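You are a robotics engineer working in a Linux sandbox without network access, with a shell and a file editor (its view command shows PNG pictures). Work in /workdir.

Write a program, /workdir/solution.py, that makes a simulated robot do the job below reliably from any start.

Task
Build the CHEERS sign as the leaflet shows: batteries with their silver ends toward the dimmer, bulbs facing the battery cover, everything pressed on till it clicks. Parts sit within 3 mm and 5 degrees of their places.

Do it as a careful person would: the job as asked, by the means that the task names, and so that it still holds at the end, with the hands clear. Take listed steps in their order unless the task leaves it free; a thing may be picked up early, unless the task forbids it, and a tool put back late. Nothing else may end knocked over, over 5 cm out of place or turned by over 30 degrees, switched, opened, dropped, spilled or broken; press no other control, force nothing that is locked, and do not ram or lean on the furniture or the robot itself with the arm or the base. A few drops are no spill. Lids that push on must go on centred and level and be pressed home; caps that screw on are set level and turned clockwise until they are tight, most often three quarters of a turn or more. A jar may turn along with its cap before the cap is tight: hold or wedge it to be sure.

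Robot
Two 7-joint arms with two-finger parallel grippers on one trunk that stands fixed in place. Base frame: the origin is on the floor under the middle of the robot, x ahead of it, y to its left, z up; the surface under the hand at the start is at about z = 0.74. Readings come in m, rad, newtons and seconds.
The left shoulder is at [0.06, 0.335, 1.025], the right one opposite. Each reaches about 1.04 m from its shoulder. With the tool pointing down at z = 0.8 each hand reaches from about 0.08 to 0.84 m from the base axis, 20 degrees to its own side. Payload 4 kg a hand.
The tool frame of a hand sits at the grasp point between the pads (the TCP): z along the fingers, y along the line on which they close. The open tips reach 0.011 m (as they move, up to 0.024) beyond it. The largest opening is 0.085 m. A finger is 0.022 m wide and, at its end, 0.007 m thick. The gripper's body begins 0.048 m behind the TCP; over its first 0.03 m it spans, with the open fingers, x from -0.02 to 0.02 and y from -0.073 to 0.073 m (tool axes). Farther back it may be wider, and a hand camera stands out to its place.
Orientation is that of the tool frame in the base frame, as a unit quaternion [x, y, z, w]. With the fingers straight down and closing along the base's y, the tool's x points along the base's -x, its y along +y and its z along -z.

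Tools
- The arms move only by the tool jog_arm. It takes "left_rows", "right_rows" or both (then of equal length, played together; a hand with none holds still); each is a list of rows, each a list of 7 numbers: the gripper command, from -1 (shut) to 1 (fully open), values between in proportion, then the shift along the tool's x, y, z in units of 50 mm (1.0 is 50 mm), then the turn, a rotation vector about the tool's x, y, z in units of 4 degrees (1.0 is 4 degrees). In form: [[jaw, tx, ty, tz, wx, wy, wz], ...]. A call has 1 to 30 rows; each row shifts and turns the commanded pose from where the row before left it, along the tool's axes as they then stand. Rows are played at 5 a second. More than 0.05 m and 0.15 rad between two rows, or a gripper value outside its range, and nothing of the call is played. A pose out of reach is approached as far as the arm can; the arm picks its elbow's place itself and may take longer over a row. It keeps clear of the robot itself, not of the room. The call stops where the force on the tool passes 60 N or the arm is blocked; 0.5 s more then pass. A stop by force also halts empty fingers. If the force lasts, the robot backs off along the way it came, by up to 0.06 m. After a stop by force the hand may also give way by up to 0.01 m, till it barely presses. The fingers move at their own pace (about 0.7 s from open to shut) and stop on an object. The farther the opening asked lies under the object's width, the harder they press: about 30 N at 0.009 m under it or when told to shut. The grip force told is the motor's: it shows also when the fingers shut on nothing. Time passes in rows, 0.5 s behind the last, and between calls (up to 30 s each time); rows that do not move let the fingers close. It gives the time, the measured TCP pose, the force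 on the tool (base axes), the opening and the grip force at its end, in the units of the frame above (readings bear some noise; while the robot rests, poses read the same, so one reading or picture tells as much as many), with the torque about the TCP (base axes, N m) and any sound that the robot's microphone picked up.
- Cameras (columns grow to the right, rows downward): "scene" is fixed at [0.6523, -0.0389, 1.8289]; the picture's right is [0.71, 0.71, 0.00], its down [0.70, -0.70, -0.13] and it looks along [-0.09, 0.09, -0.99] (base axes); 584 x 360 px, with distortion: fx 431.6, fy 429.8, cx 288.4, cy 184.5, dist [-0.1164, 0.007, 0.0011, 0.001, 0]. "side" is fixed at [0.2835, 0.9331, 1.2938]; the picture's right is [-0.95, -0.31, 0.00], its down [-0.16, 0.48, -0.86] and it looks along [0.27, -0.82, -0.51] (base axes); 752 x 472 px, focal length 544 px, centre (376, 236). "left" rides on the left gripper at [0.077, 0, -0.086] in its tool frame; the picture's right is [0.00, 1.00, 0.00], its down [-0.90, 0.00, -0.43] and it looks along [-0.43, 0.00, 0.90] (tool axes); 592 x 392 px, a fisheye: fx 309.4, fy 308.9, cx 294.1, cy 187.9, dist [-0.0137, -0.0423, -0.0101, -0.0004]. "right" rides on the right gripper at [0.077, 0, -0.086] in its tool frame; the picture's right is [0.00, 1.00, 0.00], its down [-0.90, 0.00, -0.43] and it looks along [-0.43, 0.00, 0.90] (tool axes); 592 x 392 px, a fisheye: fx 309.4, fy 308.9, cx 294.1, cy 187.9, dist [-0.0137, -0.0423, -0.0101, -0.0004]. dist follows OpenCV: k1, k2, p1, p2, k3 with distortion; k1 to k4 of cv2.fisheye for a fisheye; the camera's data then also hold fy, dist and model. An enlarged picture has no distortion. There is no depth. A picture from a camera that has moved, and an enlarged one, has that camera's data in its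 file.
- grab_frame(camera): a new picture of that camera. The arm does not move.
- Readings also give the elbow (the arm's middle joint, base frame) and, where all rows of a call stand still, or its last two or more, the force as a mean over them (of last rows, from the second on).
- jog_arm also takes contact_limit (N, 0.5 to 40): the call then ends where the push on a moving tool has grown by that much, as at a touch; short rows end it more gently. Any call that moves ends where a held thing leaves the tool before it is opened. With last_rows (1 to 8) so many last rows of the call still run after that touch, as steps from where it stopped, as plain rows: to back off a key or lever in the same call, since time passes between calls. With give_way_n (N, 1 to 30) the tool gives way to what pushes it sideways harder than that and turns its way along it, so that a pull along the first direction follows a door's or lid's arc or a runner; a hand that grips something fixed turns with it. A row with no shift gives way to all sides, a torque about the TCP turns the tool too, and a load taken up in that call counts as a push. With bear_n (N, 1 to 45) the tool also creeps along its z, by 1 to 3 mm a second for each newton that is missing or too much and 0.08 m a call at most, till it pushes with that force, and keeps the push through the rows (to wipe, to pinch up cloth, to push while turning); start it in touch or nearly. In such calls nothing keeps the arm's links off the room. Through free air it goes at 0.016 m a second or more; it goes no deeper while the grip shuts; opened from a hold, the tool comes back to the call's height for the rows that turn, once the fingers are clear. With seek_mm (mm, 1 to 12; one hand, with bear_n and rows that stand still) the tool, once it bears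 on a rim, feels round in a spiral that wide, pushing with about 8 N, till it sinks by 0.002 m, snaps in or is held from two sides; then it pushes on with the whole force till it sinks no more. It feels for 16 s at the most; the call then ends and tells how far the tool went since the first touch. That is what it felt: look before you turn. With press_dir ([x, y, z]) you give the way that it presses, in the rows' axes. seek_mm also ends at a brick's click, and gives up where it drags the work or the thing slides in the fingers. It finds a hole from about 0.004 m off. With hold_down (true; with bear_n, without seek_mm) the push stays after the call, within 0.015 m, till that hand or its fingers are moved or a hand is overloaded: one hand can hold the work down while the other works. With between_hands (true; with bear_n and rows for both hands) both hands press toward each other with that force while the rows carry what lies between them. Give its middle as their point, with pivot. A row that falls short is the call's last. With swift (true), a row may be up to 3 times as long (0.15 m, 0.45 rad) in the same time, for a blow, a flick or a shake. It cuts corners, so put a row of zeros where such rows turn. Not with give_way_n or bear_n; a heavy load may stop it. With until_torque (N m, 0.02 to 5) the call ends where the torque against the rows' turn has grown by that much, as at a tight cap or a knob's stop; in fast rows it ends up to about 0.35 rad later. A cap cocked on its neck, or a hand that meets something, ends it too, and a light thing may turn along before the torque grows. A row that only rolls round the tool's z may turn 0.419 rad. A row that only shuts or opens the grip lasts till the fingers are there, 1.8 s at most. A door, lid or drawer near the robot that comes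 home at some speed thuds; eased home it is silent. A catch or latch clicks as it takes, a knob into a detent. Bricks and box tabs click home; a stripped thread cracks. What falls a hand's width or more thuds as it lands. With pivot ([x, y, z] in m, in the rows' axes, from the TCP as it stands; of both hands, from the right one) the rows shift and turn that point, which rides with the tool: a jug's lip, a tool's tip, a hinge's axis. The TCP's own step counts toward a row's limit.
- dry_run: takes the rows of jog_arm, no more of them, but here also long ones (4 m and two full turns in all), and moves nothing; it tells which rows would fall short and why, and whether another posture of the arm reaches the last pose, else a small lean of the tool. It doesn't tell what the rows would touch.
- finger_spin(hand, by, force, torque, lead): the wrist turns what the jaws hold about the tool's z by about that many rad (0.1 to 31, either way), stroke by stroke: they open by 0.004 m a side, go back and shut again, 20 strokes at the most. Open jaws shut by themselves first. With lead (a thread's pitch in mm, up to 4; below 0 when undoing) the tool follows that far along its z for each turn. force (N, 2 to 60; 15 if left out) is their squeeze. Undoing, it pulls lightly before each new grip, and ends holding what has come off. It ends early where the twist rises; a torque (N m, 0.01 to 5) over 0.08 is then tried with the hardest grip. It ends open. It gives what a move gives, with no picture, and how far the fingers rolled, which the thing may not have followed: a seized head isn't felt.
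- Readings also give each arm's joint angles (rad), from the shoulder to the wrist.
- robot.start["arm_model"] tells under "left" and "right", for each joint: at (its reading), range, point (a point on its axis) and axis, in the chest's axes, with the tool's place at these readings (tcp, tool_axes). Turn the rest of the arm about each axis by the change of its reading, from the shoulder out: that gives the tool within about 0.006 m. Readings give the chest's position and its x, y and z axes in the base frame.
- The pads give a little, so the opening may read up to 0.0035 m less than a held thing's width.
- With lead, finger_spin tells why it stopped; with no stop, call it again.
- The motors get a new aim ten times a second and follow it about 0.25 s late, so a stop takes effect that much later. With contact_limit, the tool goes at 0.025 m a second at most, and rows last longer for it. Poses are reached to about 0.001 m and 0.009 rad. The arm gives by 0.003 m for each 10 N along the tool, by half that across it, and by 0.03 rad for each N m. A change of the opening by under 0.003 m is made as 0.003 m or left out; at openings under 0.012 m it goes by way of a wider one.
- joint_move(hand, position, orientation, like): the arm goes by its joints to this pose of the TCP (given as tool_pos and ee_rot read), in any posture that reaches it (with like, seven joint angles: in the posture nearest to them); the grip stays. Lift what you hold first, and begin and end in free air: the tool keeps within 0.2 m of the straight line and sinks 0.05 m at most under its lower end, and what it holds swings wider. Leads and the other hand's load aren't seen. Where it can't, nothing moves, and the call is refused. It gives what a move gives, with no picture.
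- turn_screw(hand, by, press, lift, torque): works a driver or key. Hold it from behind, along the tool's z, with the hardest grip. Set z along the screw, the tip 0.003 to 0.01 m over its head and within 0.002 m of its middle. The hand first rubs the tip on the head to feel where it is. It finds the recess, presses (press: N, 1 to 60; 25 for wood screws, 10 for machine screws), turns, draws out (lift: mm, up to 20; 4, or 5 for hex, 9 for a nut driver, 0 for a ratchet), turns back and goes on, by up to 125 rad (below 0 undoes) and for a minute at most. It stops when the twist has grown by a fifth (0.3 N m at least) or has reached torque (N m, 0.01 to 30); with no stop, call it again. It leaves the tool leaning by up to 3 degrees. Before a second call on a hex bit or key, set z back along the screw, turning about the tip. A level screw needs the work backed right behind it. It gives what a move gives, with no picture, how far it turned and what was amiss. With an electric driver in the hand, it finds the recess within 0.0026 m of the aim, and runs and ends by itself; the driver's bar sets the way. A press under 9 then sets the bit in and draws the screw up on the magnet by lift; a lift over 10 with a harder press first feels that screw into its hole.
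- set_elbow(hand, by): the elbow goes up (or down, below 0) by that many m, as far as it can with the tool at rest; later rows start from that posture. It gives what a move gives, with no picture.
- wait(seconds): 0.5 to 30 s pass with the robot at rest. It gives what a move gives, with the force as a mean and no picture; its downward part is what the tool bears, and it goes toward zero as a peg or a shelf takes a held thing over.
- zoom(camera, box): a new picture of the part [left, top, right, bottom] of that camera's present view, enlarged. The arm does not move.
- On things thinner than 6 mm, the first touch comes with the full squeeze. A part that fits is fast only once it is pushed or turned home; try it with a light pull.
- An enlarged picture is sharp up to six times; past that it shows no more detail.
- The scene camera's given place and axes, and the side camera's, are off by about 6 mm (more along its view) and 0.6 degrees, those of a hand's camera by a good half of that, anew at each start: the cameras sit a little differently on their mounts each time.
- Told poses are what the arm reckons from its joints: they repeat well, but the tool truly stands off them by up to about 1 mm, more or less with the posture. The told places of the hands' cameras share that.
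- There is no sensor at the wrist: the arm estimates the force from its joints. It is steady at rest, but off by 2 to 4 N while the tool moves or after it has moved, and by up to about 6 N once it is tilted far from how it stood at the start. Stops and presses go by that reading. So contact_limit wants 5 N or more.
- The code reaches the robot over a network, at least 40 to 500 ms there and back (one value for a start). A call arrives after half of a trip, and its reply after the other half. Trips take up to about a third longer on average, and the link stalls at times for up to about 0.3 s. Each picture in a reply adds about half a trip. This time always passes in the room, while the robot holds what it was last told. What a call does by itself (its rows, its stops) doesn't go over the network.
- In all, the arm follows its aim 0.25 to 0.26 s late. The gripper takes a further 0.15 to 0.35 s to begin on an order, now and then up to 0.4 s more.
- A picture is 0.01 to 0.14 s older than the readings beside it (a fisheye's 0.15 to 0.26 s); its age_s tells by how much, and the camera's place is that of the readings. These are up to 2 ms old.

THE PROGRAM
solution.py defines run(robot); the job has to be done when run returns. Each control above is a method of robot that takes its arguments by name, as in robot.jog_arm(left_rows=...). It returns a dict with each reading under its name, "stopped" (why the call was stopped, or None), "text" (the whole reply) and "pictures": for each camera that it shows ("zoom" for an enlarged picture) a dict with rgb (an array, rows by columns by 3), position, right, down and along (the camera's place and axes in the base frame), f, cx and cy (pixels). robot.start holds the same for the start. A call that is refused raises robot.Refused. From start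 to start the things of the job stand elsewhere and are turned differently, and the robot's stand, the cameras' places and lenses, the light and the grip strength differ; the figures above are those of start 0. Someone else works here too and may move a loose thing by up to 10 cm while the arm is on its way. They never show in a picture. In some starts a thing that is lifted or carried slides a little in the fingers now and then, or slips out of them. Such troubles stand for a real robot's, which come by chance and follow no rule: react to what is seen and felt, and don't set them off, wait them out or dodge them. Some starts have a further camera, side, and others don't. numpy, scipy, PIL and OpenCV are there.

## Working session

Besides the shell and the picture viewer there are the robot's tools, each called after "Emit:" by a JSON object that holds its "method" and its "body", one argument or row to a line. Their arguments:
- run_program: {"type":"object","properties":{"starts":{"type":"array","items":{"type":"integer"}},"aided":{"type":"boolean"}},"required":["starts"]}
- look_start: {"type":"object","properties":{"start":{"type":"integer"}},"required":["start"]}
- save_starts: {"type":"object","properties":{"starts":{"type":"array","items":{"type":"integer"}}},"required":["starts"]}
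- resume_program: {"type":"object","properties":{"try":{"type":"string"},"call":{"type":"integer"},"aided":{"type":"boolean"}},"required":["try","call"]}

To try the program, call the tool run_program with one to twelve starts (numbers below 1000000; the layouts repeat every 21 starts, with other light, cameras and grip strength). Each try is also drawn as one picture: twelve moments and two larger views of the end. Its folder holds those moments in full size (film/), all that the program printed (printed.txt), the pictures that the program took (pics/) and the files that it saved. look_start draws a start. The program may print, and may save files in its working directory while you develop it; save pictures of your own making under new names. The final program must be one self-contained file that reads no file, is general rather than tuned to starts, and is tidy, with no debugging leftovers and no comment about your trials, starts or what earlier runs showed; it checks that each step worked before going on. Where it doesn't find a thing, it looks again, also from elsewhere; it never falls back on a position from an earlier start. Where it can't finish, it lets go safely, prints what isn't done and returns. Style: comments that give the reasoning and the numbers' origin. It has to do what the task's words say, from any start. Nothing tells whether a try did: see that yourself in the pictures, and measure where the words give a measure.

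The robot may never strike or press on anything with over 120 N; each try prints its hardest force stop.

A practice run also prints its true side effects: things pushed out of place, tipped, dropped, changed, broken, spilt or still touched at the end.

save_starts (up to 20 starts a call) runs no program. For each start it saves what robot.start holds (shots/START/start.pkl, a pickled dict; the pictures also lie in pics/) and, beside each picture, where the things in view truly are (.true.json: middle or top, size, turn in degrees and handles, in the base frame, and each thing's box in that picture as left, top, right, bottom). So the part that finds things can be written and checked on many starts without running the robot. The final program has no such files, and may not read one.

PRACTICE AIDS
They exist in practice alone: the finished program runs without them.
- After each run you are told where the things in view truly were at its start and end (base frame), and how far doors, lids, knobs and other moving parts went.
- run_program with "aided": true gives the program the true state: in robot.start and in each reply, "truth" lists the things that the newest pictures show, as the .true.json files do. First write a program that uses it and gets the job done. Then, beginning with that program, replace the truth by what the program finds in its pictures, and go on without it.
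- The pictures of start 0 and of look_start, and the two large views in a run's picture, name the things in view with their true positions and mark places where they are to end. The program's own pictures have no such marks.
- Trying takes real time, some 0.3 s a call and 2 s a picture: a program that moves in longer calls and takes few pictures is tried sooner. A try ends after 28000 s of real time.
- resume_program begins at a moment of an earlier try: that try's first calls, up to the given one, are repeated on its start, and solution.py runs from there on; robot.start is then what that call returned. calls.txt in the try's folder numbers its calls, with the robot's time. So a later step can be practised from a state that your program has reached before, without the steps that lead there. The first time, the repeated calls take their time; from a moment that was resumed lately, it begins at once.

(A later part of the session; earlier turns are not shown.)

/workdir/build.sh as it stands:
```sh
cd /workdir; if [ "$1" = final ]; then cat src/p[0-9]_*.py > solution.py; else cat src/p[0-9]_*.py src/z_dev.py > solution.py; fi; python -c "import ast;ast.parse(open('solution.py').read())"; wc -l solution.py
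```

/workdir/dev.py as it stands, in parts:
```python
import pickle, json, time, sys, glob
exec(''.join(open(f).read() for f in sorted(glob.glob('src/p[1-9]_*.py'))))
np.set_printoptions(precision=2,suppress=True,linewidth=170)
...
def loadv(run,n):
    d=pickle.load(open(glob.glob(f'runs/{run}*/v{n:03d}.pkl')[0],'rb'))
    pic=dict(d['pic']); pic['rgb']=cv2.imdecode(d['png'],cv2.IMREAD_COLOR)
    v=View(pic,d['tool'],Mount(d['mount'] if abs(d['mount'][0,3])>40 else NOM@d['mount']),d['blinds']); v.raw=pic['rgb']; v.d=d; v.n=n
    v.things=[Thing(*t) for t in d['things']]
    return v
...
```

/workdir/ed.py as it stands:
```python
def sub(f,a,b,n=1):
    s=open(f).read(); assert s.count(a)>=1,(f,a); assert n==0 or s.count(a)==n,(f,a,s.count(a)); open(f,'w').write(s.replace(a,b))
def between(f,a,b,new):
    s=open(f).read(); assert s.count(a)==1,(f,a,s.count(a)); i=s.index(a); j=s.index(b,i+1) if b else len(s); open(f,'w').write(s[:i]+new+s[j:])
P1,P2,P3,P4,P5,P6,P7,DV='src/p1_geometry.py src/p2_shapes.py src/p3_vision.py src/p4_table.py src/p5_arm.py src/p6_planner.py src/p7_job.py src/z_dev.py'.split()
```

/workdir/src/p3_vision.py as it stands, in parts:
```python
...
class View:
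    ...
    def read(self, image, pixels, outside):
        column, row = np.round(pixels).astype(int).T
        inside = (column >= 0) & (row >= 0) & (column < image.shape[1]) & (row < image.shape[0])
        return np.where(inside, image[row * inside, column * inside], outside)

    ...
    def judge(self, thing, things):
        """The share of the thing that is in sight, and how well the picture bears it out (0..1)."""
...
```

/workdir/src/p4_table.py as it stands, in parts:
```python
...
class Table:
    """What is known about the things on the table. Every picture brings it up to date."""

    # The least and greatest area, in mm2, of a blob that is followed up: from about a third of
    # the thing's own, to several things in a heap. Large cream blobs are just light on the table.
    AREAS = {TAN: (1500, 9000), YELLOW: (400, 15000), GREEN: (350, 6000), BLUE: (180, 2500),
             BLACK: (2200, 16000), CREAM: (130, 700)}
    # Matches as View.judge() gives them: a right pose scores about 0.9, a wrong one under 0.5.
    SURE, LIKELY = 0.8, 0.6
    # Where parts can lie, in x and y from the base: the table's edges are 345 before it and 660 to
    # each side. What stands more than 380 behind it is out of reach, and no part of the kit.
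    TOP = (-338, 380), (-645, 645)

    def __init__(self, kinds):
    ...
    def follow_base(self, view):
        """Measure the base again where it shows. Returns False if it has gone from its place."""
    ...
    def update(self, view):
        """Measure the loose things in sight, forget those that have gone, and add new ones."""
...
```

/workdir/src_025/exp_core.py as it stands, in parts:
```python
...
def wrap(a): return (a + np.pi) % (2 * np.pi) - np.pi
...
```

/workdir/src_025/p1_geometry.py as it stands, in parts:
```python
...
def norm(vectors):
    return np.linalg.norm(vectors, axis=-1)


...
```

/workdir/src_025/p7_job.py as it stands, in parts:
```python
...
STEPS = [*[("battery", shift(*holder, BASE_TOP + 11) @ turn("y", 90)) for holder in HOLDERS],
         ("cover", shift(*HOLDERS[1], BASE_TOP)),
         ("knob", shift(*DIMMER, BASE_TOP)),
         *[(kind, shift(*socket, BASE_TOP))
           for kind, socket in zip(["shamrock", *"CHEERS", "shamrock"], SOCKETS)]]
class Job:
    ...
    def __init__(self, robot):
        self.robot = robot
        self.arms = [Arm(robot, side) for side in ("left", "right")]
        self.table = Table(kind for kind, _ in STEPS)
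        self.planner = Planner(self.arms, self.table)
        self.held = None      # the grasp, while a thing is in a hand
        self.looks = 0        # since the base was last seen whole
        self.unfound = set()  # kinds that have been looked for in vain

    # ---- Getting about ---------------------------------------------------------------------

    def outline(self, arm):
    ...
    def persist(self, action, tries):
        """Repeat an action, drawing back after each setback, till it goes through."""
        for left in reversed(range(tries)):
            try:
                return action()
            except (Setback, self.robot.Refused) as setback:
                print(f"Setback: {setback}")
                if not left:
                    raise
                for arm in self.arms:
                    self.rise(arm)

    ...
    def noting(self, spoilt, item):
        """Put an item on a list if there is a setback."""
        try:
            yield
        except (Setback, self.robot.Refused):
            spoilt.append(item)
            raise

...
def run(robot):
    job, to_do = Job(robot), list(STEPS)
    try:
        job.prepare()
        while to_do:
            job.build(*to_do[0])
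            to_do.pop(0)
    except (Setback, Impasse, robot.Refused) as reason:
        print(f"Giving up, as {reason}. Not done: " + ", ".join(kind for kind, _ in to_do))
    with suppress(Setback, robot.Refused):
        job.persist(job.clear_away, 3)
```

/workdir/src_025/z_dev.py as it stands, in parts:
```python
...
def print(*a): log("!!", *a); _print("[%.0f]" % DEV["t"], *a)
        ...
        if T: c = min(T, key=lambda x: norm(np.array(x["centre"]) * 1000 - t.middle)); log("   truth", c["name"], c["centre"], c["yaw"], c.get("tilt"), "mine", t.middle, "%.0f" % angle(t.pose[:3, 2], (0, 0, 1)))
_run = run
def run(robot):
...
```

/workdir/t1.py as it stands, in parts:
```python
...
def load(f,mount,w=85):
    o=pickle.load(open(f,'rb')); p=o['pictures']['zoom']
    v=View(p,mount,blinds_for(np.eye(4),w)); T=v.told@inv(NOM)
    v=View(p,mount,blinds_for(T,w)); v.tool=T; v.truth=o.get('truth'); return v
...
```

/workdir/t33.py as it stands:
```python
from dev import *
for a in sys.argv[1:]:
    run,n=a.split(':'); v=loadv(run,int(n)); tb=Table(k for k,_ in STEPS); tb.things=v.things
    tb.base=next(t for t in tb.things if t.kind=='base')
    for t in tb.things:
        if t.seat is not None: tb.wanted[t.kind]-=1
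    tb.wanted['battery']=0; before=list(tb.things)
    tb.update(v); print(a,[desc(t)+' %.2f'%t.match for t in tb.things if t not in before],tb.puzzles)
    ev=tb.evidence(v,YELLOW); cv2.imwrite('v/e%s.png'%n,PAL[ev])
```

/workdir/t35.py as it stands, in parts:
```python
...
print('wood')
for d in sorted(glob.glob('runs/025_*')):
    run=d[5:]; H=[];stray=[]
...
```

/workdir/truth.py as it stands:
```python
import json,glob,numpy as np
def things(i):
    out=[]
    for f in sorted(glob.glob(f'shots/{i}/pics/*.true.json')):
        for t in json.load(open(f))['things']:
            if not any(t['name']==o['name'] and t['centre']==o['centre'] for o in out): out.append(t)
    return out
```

View /workdir/v/a.png

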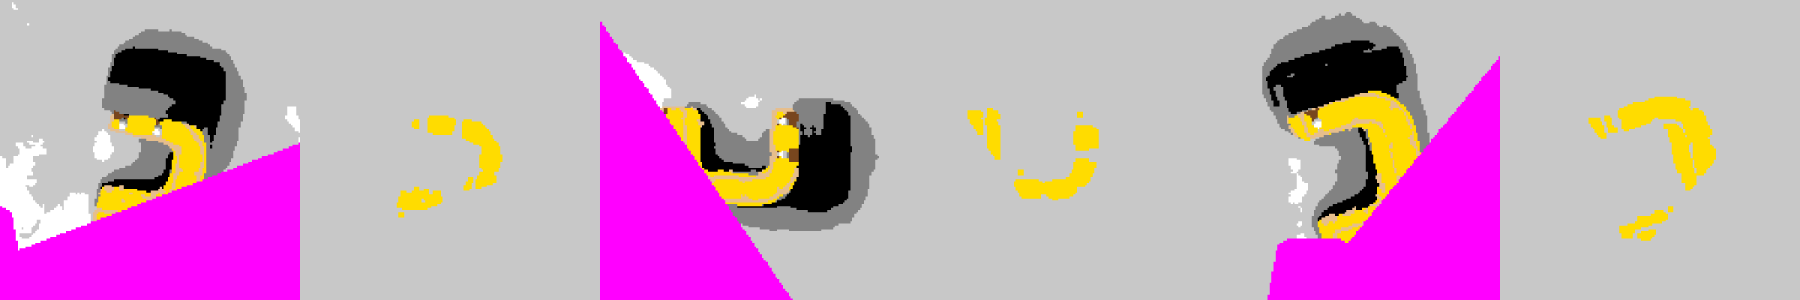

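```bash
cd /workdir && export OMP_NUM_THREADS=1 && python - <<'E'
from ed import *
sub(P4,'YELLOW: (400, 15000)','YELLOW: (250, 15000)')
sub(P4,'from about a third of\n    # the thing','from about a quarter of\n    # the thing')
E
python t33.py 025_start69:51 025_start69:52 025_start69:104
cat > t38.py <<'E'
# replay table.update on logged views with the old and the new source; compare
import sys,glob,pickle,time,numpy as np
src=sys.argv[1]
code=open('dev.py').read().replace("src/p[1-9]",src+"/p[1-9]")
exec(code)
out={}
for d in sorted(glob.glob('runs/025_*')):
    run=d[5:]
    for n in list(range(13,19))+list(range(19,90,6)):
        v=loadv(run,n); tb=Table(k for k,_ in STEPS); tb.things=v.things; tb.base=next(t for t in tb.things if t.kind=='base')
        if v.d['held']: i,g,m=v.d['held']; v.things[i].pose=v.d['tool']@g; tb.carried=v.things[i]
        for t in tb.things:
            if t.seat is not None:
                tb.wanted[t.kind]-=1
                if t.kind=='cover': tb.wanted['battery']=0
        tb.follow_base(v); before=list(tb.things); t0=time.time(); tb.update(v)
        out[run,n]=dict(t=time.time()-t0,new=[(t.kind,t.middle,t.match) for t in tb.things if t not in before],lost=[t.kind for t in before if t not in tb.things],puz=tb.puzzles,
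                        j=[(t.kind,t.seat is not None,t.middle,*v.judge(t,tb.things)) for t in tb.things if t.kind!='leaflet'])
pickle.dump(out,open('cmp_%s.pkl'%src,'wb'))
E
(python t38.py src_025 & python t38.py src; wait) 2>&1 | tail -5; cat > t39.py <<'E'
import pickle,numpy as np,collections
A,B=[pickle.load(open('cmp_%s.pkl'%s,'rb')) for s in ('src_025','src')]
D=collections.defaultdict(list)
for k in A:
    a,b=A[k],B[k]
    if sorted(x[0] for x in a['new'])!=sorted(x[0] for x in b['new']) or a['lost']!=b['lost'] or len(a['puz'])!=len(b['puz']):
        print(k,[(x[0],round(x[2],2)) for x in a['new']],a['lost'],[p[0] for p in a['puz']],'->',[(x[0],round(x[2],2)) for x in b['new']],b['lost'],[(p[0],np.round(p[1][:2])) for p in b['puz']])
    for x in a['j']:
        for y in b['j']:
            if x[0]==y[0] and np.linalg.norm(x[2]-y[2])<5 and x[3]>(.1 if x[0]=='base' else .6): D[('letter' if len(x[0])==1 else x[0],x[1])].append(y[4]-x[4])
for k,v in D.items(): print(k,len(v),np.round(np.percentile(v,(0,5,50,95,100)),3))
print(sum(a['t'] for a in A.values()),sum(a['t'] for a in B.values()))
E
python t39.py
```

```text
025_start69:51 [] []
025_start69:52 ['C [243.6  293.43 750.64] yaw 54.9 up [ 0.   -1.   -0.03] 0.81'] []
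025_start69:104 ['C [243.77 293.98 750.64] yaw 54.1 up [ 0.   -1.   -0.03] 0.78'] [(1, array([247.41, 285.03, 766.  ]))]
('025_start60', 15) [('H', np.float64(0.93)), ('E', np.float64(0.9)), ('R', np.float64(0.9)), ('battery', np.float64(0.97))] [] [6, 6] -> [('H', np.float64(0.93)), ('E', np.float64(0.9)), ('R', np.float64(0.9)), ('battery', np.float64(0.97))] [] [(6, array([286., 359.])), (6, array([693., 318.])), (6, array([322., 422.]))]
('025_start65', 67) [] [] [] -> [] [] [(1, array([380., 359.]))]
('025_start66', 15) [('R', np.float64(0.95)), ('H', np.float64(0.93))] [] [6, 6, 6] -> [('R', np.float64(0.95)), ('H', np.float64(0.93))] [] [(6, array([618., 356.])), (6, array([537., 357.])), (6, array([239., 352.])), (6, array([470., 235.]))]
('025_start66', 16) [('E', np.float64(0.89)), ('shamrock', np.float64(0.95)), ('shamrock', np.float64(0.95)), ('battery', np.float64(0.95))] [] [6, 6] -> [('E', np.float64(0.89)), ('shamrock', np.float64(0.95)), ('shamrock', np.float64(0.95)), ('battery', np.float64(0.95))] [] [(6, array([749., 122.])), (6, array([239., 195.])), (6, array([471., 210.]))]
('025_start66', 17) [('knob', np.float64(0.94))] [] [6, 6, 6] -> [('knob', np.float64(0.94))] [] [(6, array([ 686., -159.])), (6, array([271., -31.]))]
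('025_start67', 85) [] [] [] -> [] [] [(1, array([652., 167.]))]
('025_start69', 15) [('R', np.float64(0.89)), ('H', np.float64(0.93))] [] [6, 6] -> [('R', np.float64(0.91)), ('H', np.float64(0.93))] [] [(6, array([677., 370.])), (6, array([602., 389.])), (6, array([235., 353.]))]
('025_start69', 67) [] [] [] -> [('C', np.float64(0.7))] [] [(1, array([245., 277.]))]
('base', False) 155 [-0.035 -0.021  0.     0.     0.   ]
('letter', False) 218 [-0.009 -0.001  0.     0.003  0.015]
('shamrock', False) 61 [0. 0. 0. 0. 0.]
('rest', False) 61 [0. 0. 0. 0. 0.]
('cover', False) 36 [0. 0. 0. 0. 0.]
('knob', False) 38 [0. 0. 0. 0. 0.]
('battery', False) 99 [0. 0. 0. 0. 0.]
('cover', True) 27 [-0.001  0.     0.     0.     0.   ]
('letter', True) 10 [-0.005  0.001  0.034  0.103  0.109]
('knob', True) 15 [0. 0. 0. 0. 0.]
('battery', True) 8 [0. 0. 0. 0. 0.]
('shamrock', True) 4 [0. 0. 0. 0. 0.]
137.51099848747253 142.61930203437805
```

```bash
cd /workdir && export OMP_NUM_THREADS=1 && for s in 70 71 50; do python lg.py 025_start$s 0 9999 short | grep -v "press 10\|TAKE\|held press" | cut -c1-150 | head -42; done
```

```text
== runs/025_start70
[ 151.8] v16 * moved battery [699.8 122.3 753. ] yaw 5.4  [ 0.6 -0.3 6. ]
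[ 157.9] v17 + new C [ 472.4 -347.7 750.6] yaw -106.9 down 1.00 0.94
[ 163.1] v18 + new E [ 774.2 -182.3 750.6] yaw 35.9 down 1.00 0.90
[ 163.1] SEARCH shamrock 2
[ 171.3] v19 * moved battery [783. 287. 747.] yaw -38.8  [-0.6 3. 0. ]
[ 171.3] v19 * moved rest [709.2 128.6 743. ] yaw 83.7 std [ -4.5 -13.3 0. ]
[ 184.7] v22 * moved rest [711.7 126.7 743. ] yaw 84.0 std [ 2.5 -1.9 0. ]
[ 230.9] v31 * moved rest [708.8 128.3 743. ] yaw 83.8 std [-2.9 1.6 0. ]
[ 253.8] v34 + new shamrock [ 386.7 -131.4 750.7] yaw -56.0 down 1.00 0.96
[ 253.8] search -> True
[ 302.8] lower h 3.4 False err [0.1 1.6] [-0. -0.2 0.3]
[ 350.5] lower h 4.3 False err [0. 1.6] [ 0. -0.2 0.3]
[ 406.8] lower h 3.6 False err [-0.4 2.8] [ 0. -0.4 0. ]
[ 447.1] v48 grip [-1.5 0.2 19.6] d [-2. 0.2 -0. ] [ 0. -0.5 0.1] 0.89 0.63 w 30.8
[ 457.5] lower h 6.9 False err [-0.2 -0.3] [ 0.2 -0.1 -0.1]
[1325.0] v95 grip [ 1.8 -0.7 17.9] d [ 2.3 -0.7 -0.1] [-0. -0.3 -0.2] 0.83 0.67 w 46.7
[1335.2] lower h 6.8 False err [0.6 0.3] [-0.1 0.1 0.1]
[1374.7] v97 grip [-0.7 0. 19.8] d [-0.3 0. 6.2] [-0.1 -0.1 0. ] 0.40 0.93 w 17.7
[1429.9] ~ joint_move {} heard: thud / stopped (left hand): the held thing left the tool; the commanded pose is now the measured one
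[1431.6] !! Setback: the S has slipped out of the fingers
[1431.6] SEARCH S 2
[1436.5] v101 + new S [795.2 463.4 750.6] yaw 18.3 up [ 0. -1. -0.03] 1.00 0.93
[1436.5] search -> True
[1489.5] EXAMINE S [425.4 180.8 750.6] from v105
[1513.3] -> S [425.3 180.9 750.6] yaw -90.7 up [ 0. -1. -0.03] 0.85 askew False
[1679.0] v116 base True [ 0. -0. 0. 0. 0. -0.] 0.33 0.47
[1679.0] v116 * moved shamrock [457.4 -98.2 750.7] yaw -59.9 down [2.8 1.9 0. ]
[1786.3] !! END pictures 121
== runs/025_start71
[ 106.3] v13 + new rest [680.5 181. 743. ] yaw 90.6 std 0.95 0.70
[ 122.5] v16 * moved battery [686.2 289.3 753. ] yaw -153.1  [-0.7 -0.5 6. ]
[ 128.3] v17 + new C [566.1 -62.6 750.6] yaw -152.0 down 1.00 0.95
[ 128.3] v17 + new shamrock [716.1 -82.2 750.7] yaw -41.2 down 1.00 0.97
[ 133.1] SEARCH E 2
[ 150.8] v22 + new R [679.9 437.2 750.6] yaw -103.5 down 1.00 0.93
[ 209.0] v36 * moved cover [761.6 288.6 751.5] yaw 77.8 std [-1.5 -3.7 0. ]
[ 220.2] v37 + new E [ 669.6 -230.9 750.6] yaw 61.6 down 1.00 0.91
[ 220.2] search -> True
[ 234.1] v38 * moved cover [763. 291.5 751.5] yaw 77.5 std [1.4 2.9 0. ]
[ 288.2] !! Setback: the fingers did not close on the battery as they should
[ 294.9] v43 - lost battery [447.4 92.5 747. ] yaw 73.0 
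[ 294.9] !! Setback: the battery is not where it was
[ 294.9] SEARCH battery 2
[ 302.9] v44 + new battery [351.3 121.1 747. ] yaw -9.8  1.00 0.94
[ 302.9] search -> True
[ 338.2] lower h 7.6 False err [0.2 1. ] [-0.2 0.2 -0. ]
[ 751.6] EXAMINE H [504.3 572. 750.6] from v77
[ 775.5] -> H [504.1 571.8 750.6] yaw 86.4 down 0.94 askew False
[1089.3] v97 * moved rest [680.4 182.1 743. ] yaw 89.5 std [2.3 2.9 0. ]
[1239.0] lower h 9.9 False err [0. 0.1] [ 0.2 -0.2 0.2]
[1244.1] ~ jog_arm {'bear_n': 25, 'seek_mm': 3} the left tool went since the first touch: [-0.0002, -0.0016, -0.0098] / heard: snap / stopped in row 1
[1244.1] press 25 {'seek_mm': 3} True [ 0.3 -1.4 0.1]
[1300.3] v110 base True [ 0. 0. 0. 0. 0. -0.] 0.10 0.31
[1312.7] ~ refused joint_move it found no way there; nothing moved
[1449.5] ~ refused joint_move it found no way there; nothing moved
[1508.4] v121 base True [-1.1 -4.5 0. 0. 0. 0. ] 0.28 0.98
[1540.7] !! END pictures 123
== runs/025_start50
[ 111.1] v13 + new rest [682.3 181. 743. ] yaw 89.9 std 0.94 0.68
[ 122.4] v15 base True [-2.1 5.3 0. 0. 0. 0.4] 0.31 0.95
[ 128.0] v16 * moved battery [686.3 291.1 753. ] yaw -152.6  [0.5 1.6 6. ]
[ 135.2] v17 + new C [564.8 -62.2 750.6] yaw -151.9 down 1.00 0.94
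[ 135.2] v17 + new shamrock [714.1 -81.1 750.7] yaw -40.8 down 1.00 0.97
[ 140.5] v18 * moved shamrock [752.7 34.5 750.7] yaw 114.1 down [-3.1 -0.2 0. ]
[ 140.5] SEARCH E 2
[ 147.6] v19 * moved rest [678.7 180.6 743. ] yaw 89.8 std [-2.5 -2.6 0. ]
[ 155.7] v21 base True [-1.6 4.7 0. 0. 0. 0.5] 0.31 0.95
[ 159.9] v22 * moved rest [680.6 183.8 743. ] yaw 89.4 std [1.9 3.2 0. ]
[ 188.4] v28 * moved H [503.3 573.5 750.6] yaw 86.9 down [-1.7 2.7 0. ]
[ 200.3] v31 * moved battery [685.5 287.8 753. ] yaw -152.2  [-0.5 -3.6 0. ]
[ 200.3] v31 * moved rest [678.6 180.1 743. ] yaw 89.7 std [-2. -3.7 0. ]
[ 221.2] v36 * moved cover [759.2 289.2 751.5] yaw 78.0 std [-2.4 -4. 0. ]
[ 221.2] v36 * moved shamrock [715.7 -82.4 750.7] yaw -41.1 down [-0.9 -3.1 0. ]
[ 232.8] v37 + new E [ 669.6 -231.6 750.6] yaw 61.8 down 1.00 0.91
[ 232.8] search -> True
[ 247.1] v38 * moved cover [762.7 292.1 751.5] yaw 77.8 std [3.4 2.9 0. ]
[ 315.6] v43 * moved battery [428. 233.1 747. ] yaw -178.5  [ 2.9 -2.3 0. ]
[ 322.0] lower h -0.1 False err [-0.6 1.6] [-0.2 -0.4 -0.2]
[ 362.9] v47 grip [-1. -0.1 22.6] d [-2.2 -0.1 4.3] [-0. 0. -0.] 0.48 0.80 w 13.9
[ 378.9] v48 * moved battery [407.8 216.4 747. ] yaw -179.2  [2.2 5.2 0. ]
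[ 727.4] v70 grip [ 1.4 -0.2 18.3] d [ 0.9 -0.2 3.7] [ 0.1 0. -0. ] 0.28 0.97 w 17.7
[ 739.5] lower h 11.6 False err [0.4 0.5] [-0. -0.2 -0.1]
[ 746.2] ~ jog_arm {'bear_n': 25, 'seek_mm': 3} the left tool went since the first touch: [0.0001, 0.0008, -0.0113] / heard: snap / stopped in row 10 
[ 746.2] press 25 {'seek_mm': 3} True [0.4 1.3 0.6]
[ 886.2] ~ joint_move {} stopped (left hand): the held thing left the tool; the commanded pose is now the measured one
[ 887.8] !! Setback: the E has slipped out of the fingers
[ 887.8] SEARCH E 2
[ 897.0] v80 + new E [650.7 619.3 750.6] yaw -91.9 up [ 0. -1. -0.03] 1.00 0.84
[ 897.0] search -> True
[1161.4] v94 * moved rest [680. 182.5 743. ] yaw 89.8 std [3.5 1.2 0. ]
[1261.2] ~ joint_move {} stopped (left hand): the held thing left the tool; the commanded pose is now the measured one
[1263.1] !! Setback: the R has slipped out of the fingers
[1263.1] SEARCH R 2
[1273.0] v100 + new R [429.8 164. 750.6] yaw -143.6 up [ 0. -1. -0.03] 1.00 0.90
[1273.0] search -> True
[1281.2] EXAMINE R [429.8 164. 750.6] from v102
[1303.1] -> R [428.9 164.5 750.6] yaw -143.5 up [ 0. -1. -0.03] 0.95 askew False
[1454.0] v113 base True [ 0. 0. 0. 0. 0. -0.] 0.10 0.19
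[1467.3] ~ refused joint_move it found no way there; nothing moved
```

```bash
cd /workdir && export OMP_NUM_THREADS=1 && python - <<'E'
from ed import *
s=open(P1).read()
open(P1,'w').write('''"""Builds the CHEERS sign: three batteries, their cover, the dimmer's knob, then the eight figures.

Everything is seen through the hands' cameras, which are first calibrated on the sign's base. The
kit's shapes are fitted to the pictures, and every picture brings a model of the table up to date.

A planner picks the hand and the grasp. A figure that lies flat is first stood up on a free spot,
and a part that no hand can bring to its seat in one go is handed on by way of the table.

Each part is lined up by pictures that show it over its seat, lowered till it touches, and pressed
till it clicks. The next step begins once it has also been seen in its place. After a slip or a
miss, or when a thing has been moved, the robot looks again and plans anew.
"""

'''+s)
sub(P7,'''        self.unfound = set()  # kinds that have been looked for in vain
''','''        self.unfound = set()  # kinds that have been looked for in vain
        # What is worth another try. The last two are how a freak picture can upset the numerics.
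        self.setbacks = Setback, robot.Refused, np.linalg.LinAlgError, cv2.error
''')
sub(P7,'except (Setback, self.robot.Refused) as setback:','except self.setbacks as setback:')
sub(P7,'except (Setback, self.robot.Refused):','except self.setbacks:')
between(P7,'''    except (Setback, Impasse, robot.Refused) as reason:''',None,'''    except Exception as reason:   # whatever it is, the hands must not be left in the work
        print(f"Giving up ({reason}). Not done: " + ", ".join(kind for kind, _ in to_do))
    with suppress(*job.setbacks):
        job.persist(job.clear_away, 3)
''')
sub(DV,'''_run = run''','''@wrap(Job, "persist")
def _(f, job, a, n):
    try: return f(job, a, n)
    except Exception as e:
        if not isinstance(e, (Setback, Impasse)): traceback.print_exc(file=__import__("sys").stdout)
        raise
_run = run''')
E
sh build.sh; awk 'length>110' src/p*.py; python t7.py "ST" 2>&1 | grep -v "^    t " | cut -c1-150 | head -60
```

```text
2139 solution.py
1 True [ 0.17  0.7   0.    0.    0.   -0.26] 0.3
    OFF knob [442.45  50.61 748.6 ] yaw 11.8 up [0. 0. 1.] true knob [443.   51.  748.6] yaw 35.0 up [0. 0. 1.]
    err max [2.46 6.78] mean [1.19 0.83]
2 True [ 0.07  0.48  0.    0.    0.   -0.08] 0.3
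    err max [2.87 4.83] mean [1.47 0.84]
3 True [-0.21 -0.24  0.    0.    0.    0.13] 0.2
    OFF knob [ 619.8  -172.16  748.6 ] yaw -12.8 up [0. 0. 1.] true knob [ 620.  -172.   748.6] yaw -170.0 up [0. 0. 1.]
    err max [2.01 7.16] mean [0.88 0.83]
4 True [-0.49 -0.14  0.    0.    0.   -0.02] 0.2
    OFF rest [728.98 160.45 743.  ] yaw 87.1 up [0. 0. 1.] true rest [724. 159. 743.] yaw -93.0 up [0. 0. 1.]
    err max [5.19 5.15] mean [2.09 0.62]
6 True [-0.21  1.9   0.    0.    0.   -0.41] 0.3
    OFF knob [ 703.13 -158.88  748.6 ] yaw -8.9 up [0. 0. 1.] true knob [ 703.  -158.   748.6] yaw 120.0 up [0. 0. 1.]
    err max [3.71 6.08] mean [2.22 0.86]
7 True [ 0.28  0.14  0.    0.    0.   -0.07] 0.3
    OFF rest [711.87 119.4  743.  ] yaw 84.2 up [0. 0. 1.] true rest [709. 128. 743.] yaw -96.0 up [0. 0. 1.]
    MISS shamrock [ 388.21 -129.86  751.01] yaw -56.0 up [ 0.    1.   -0.03]
    err max [9.07 0.8 ] mean [1.47 0.31]
8 True [ 0.15  0.07  0.    0.    0.   -0.13] 0.3
    OFF knob [402.54 271.98 748.6 ] yaw -7.2 up [0. 0. 1.] true knob [402.  272.  748.6] yaw -165.0 up [0. 0. 1.]
    MISS E [ 670. -231.  751.] yaw 62.0 up [ 0.    1.   -0.03]
    err max [4.   7.17] mean [1.63 0.91]
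9 True [0.3  0.   0.   0.   0.   0.02] 0.3
    OFF knob [643.77  54.26 748.6 ] yaw 6.1 up [0. 0. 1.] true knob [645.   55.  748.6] yaw -45.0 up [0. 0. 1.]
    MISS R [410. 405. 751.] yaw 78.0 up [ 0.    1.   -0.03]
    err max [2.09 6.15] mean [0.96 0.92]
10 True [ 0.23  1.48  0.    0.    0.   -0.39] 0.3
    err max [3.86 1.18] mean [1.75 0.51]
11 True [-0.06  0.48  0.    0.    0.   -0.1 ] 0.3
    err max [2.14 1.07] mean [0.96 0.36]
12 True [-0.9   1.23  0.    0.    0.   -0.11] 0.2
    err max [2.96 2.97] mean [1.31 0.45]
```

```bash
cd /workdir && cp solution.py sol_026.py; cp -r src src_026
```

```text
(no output)
```

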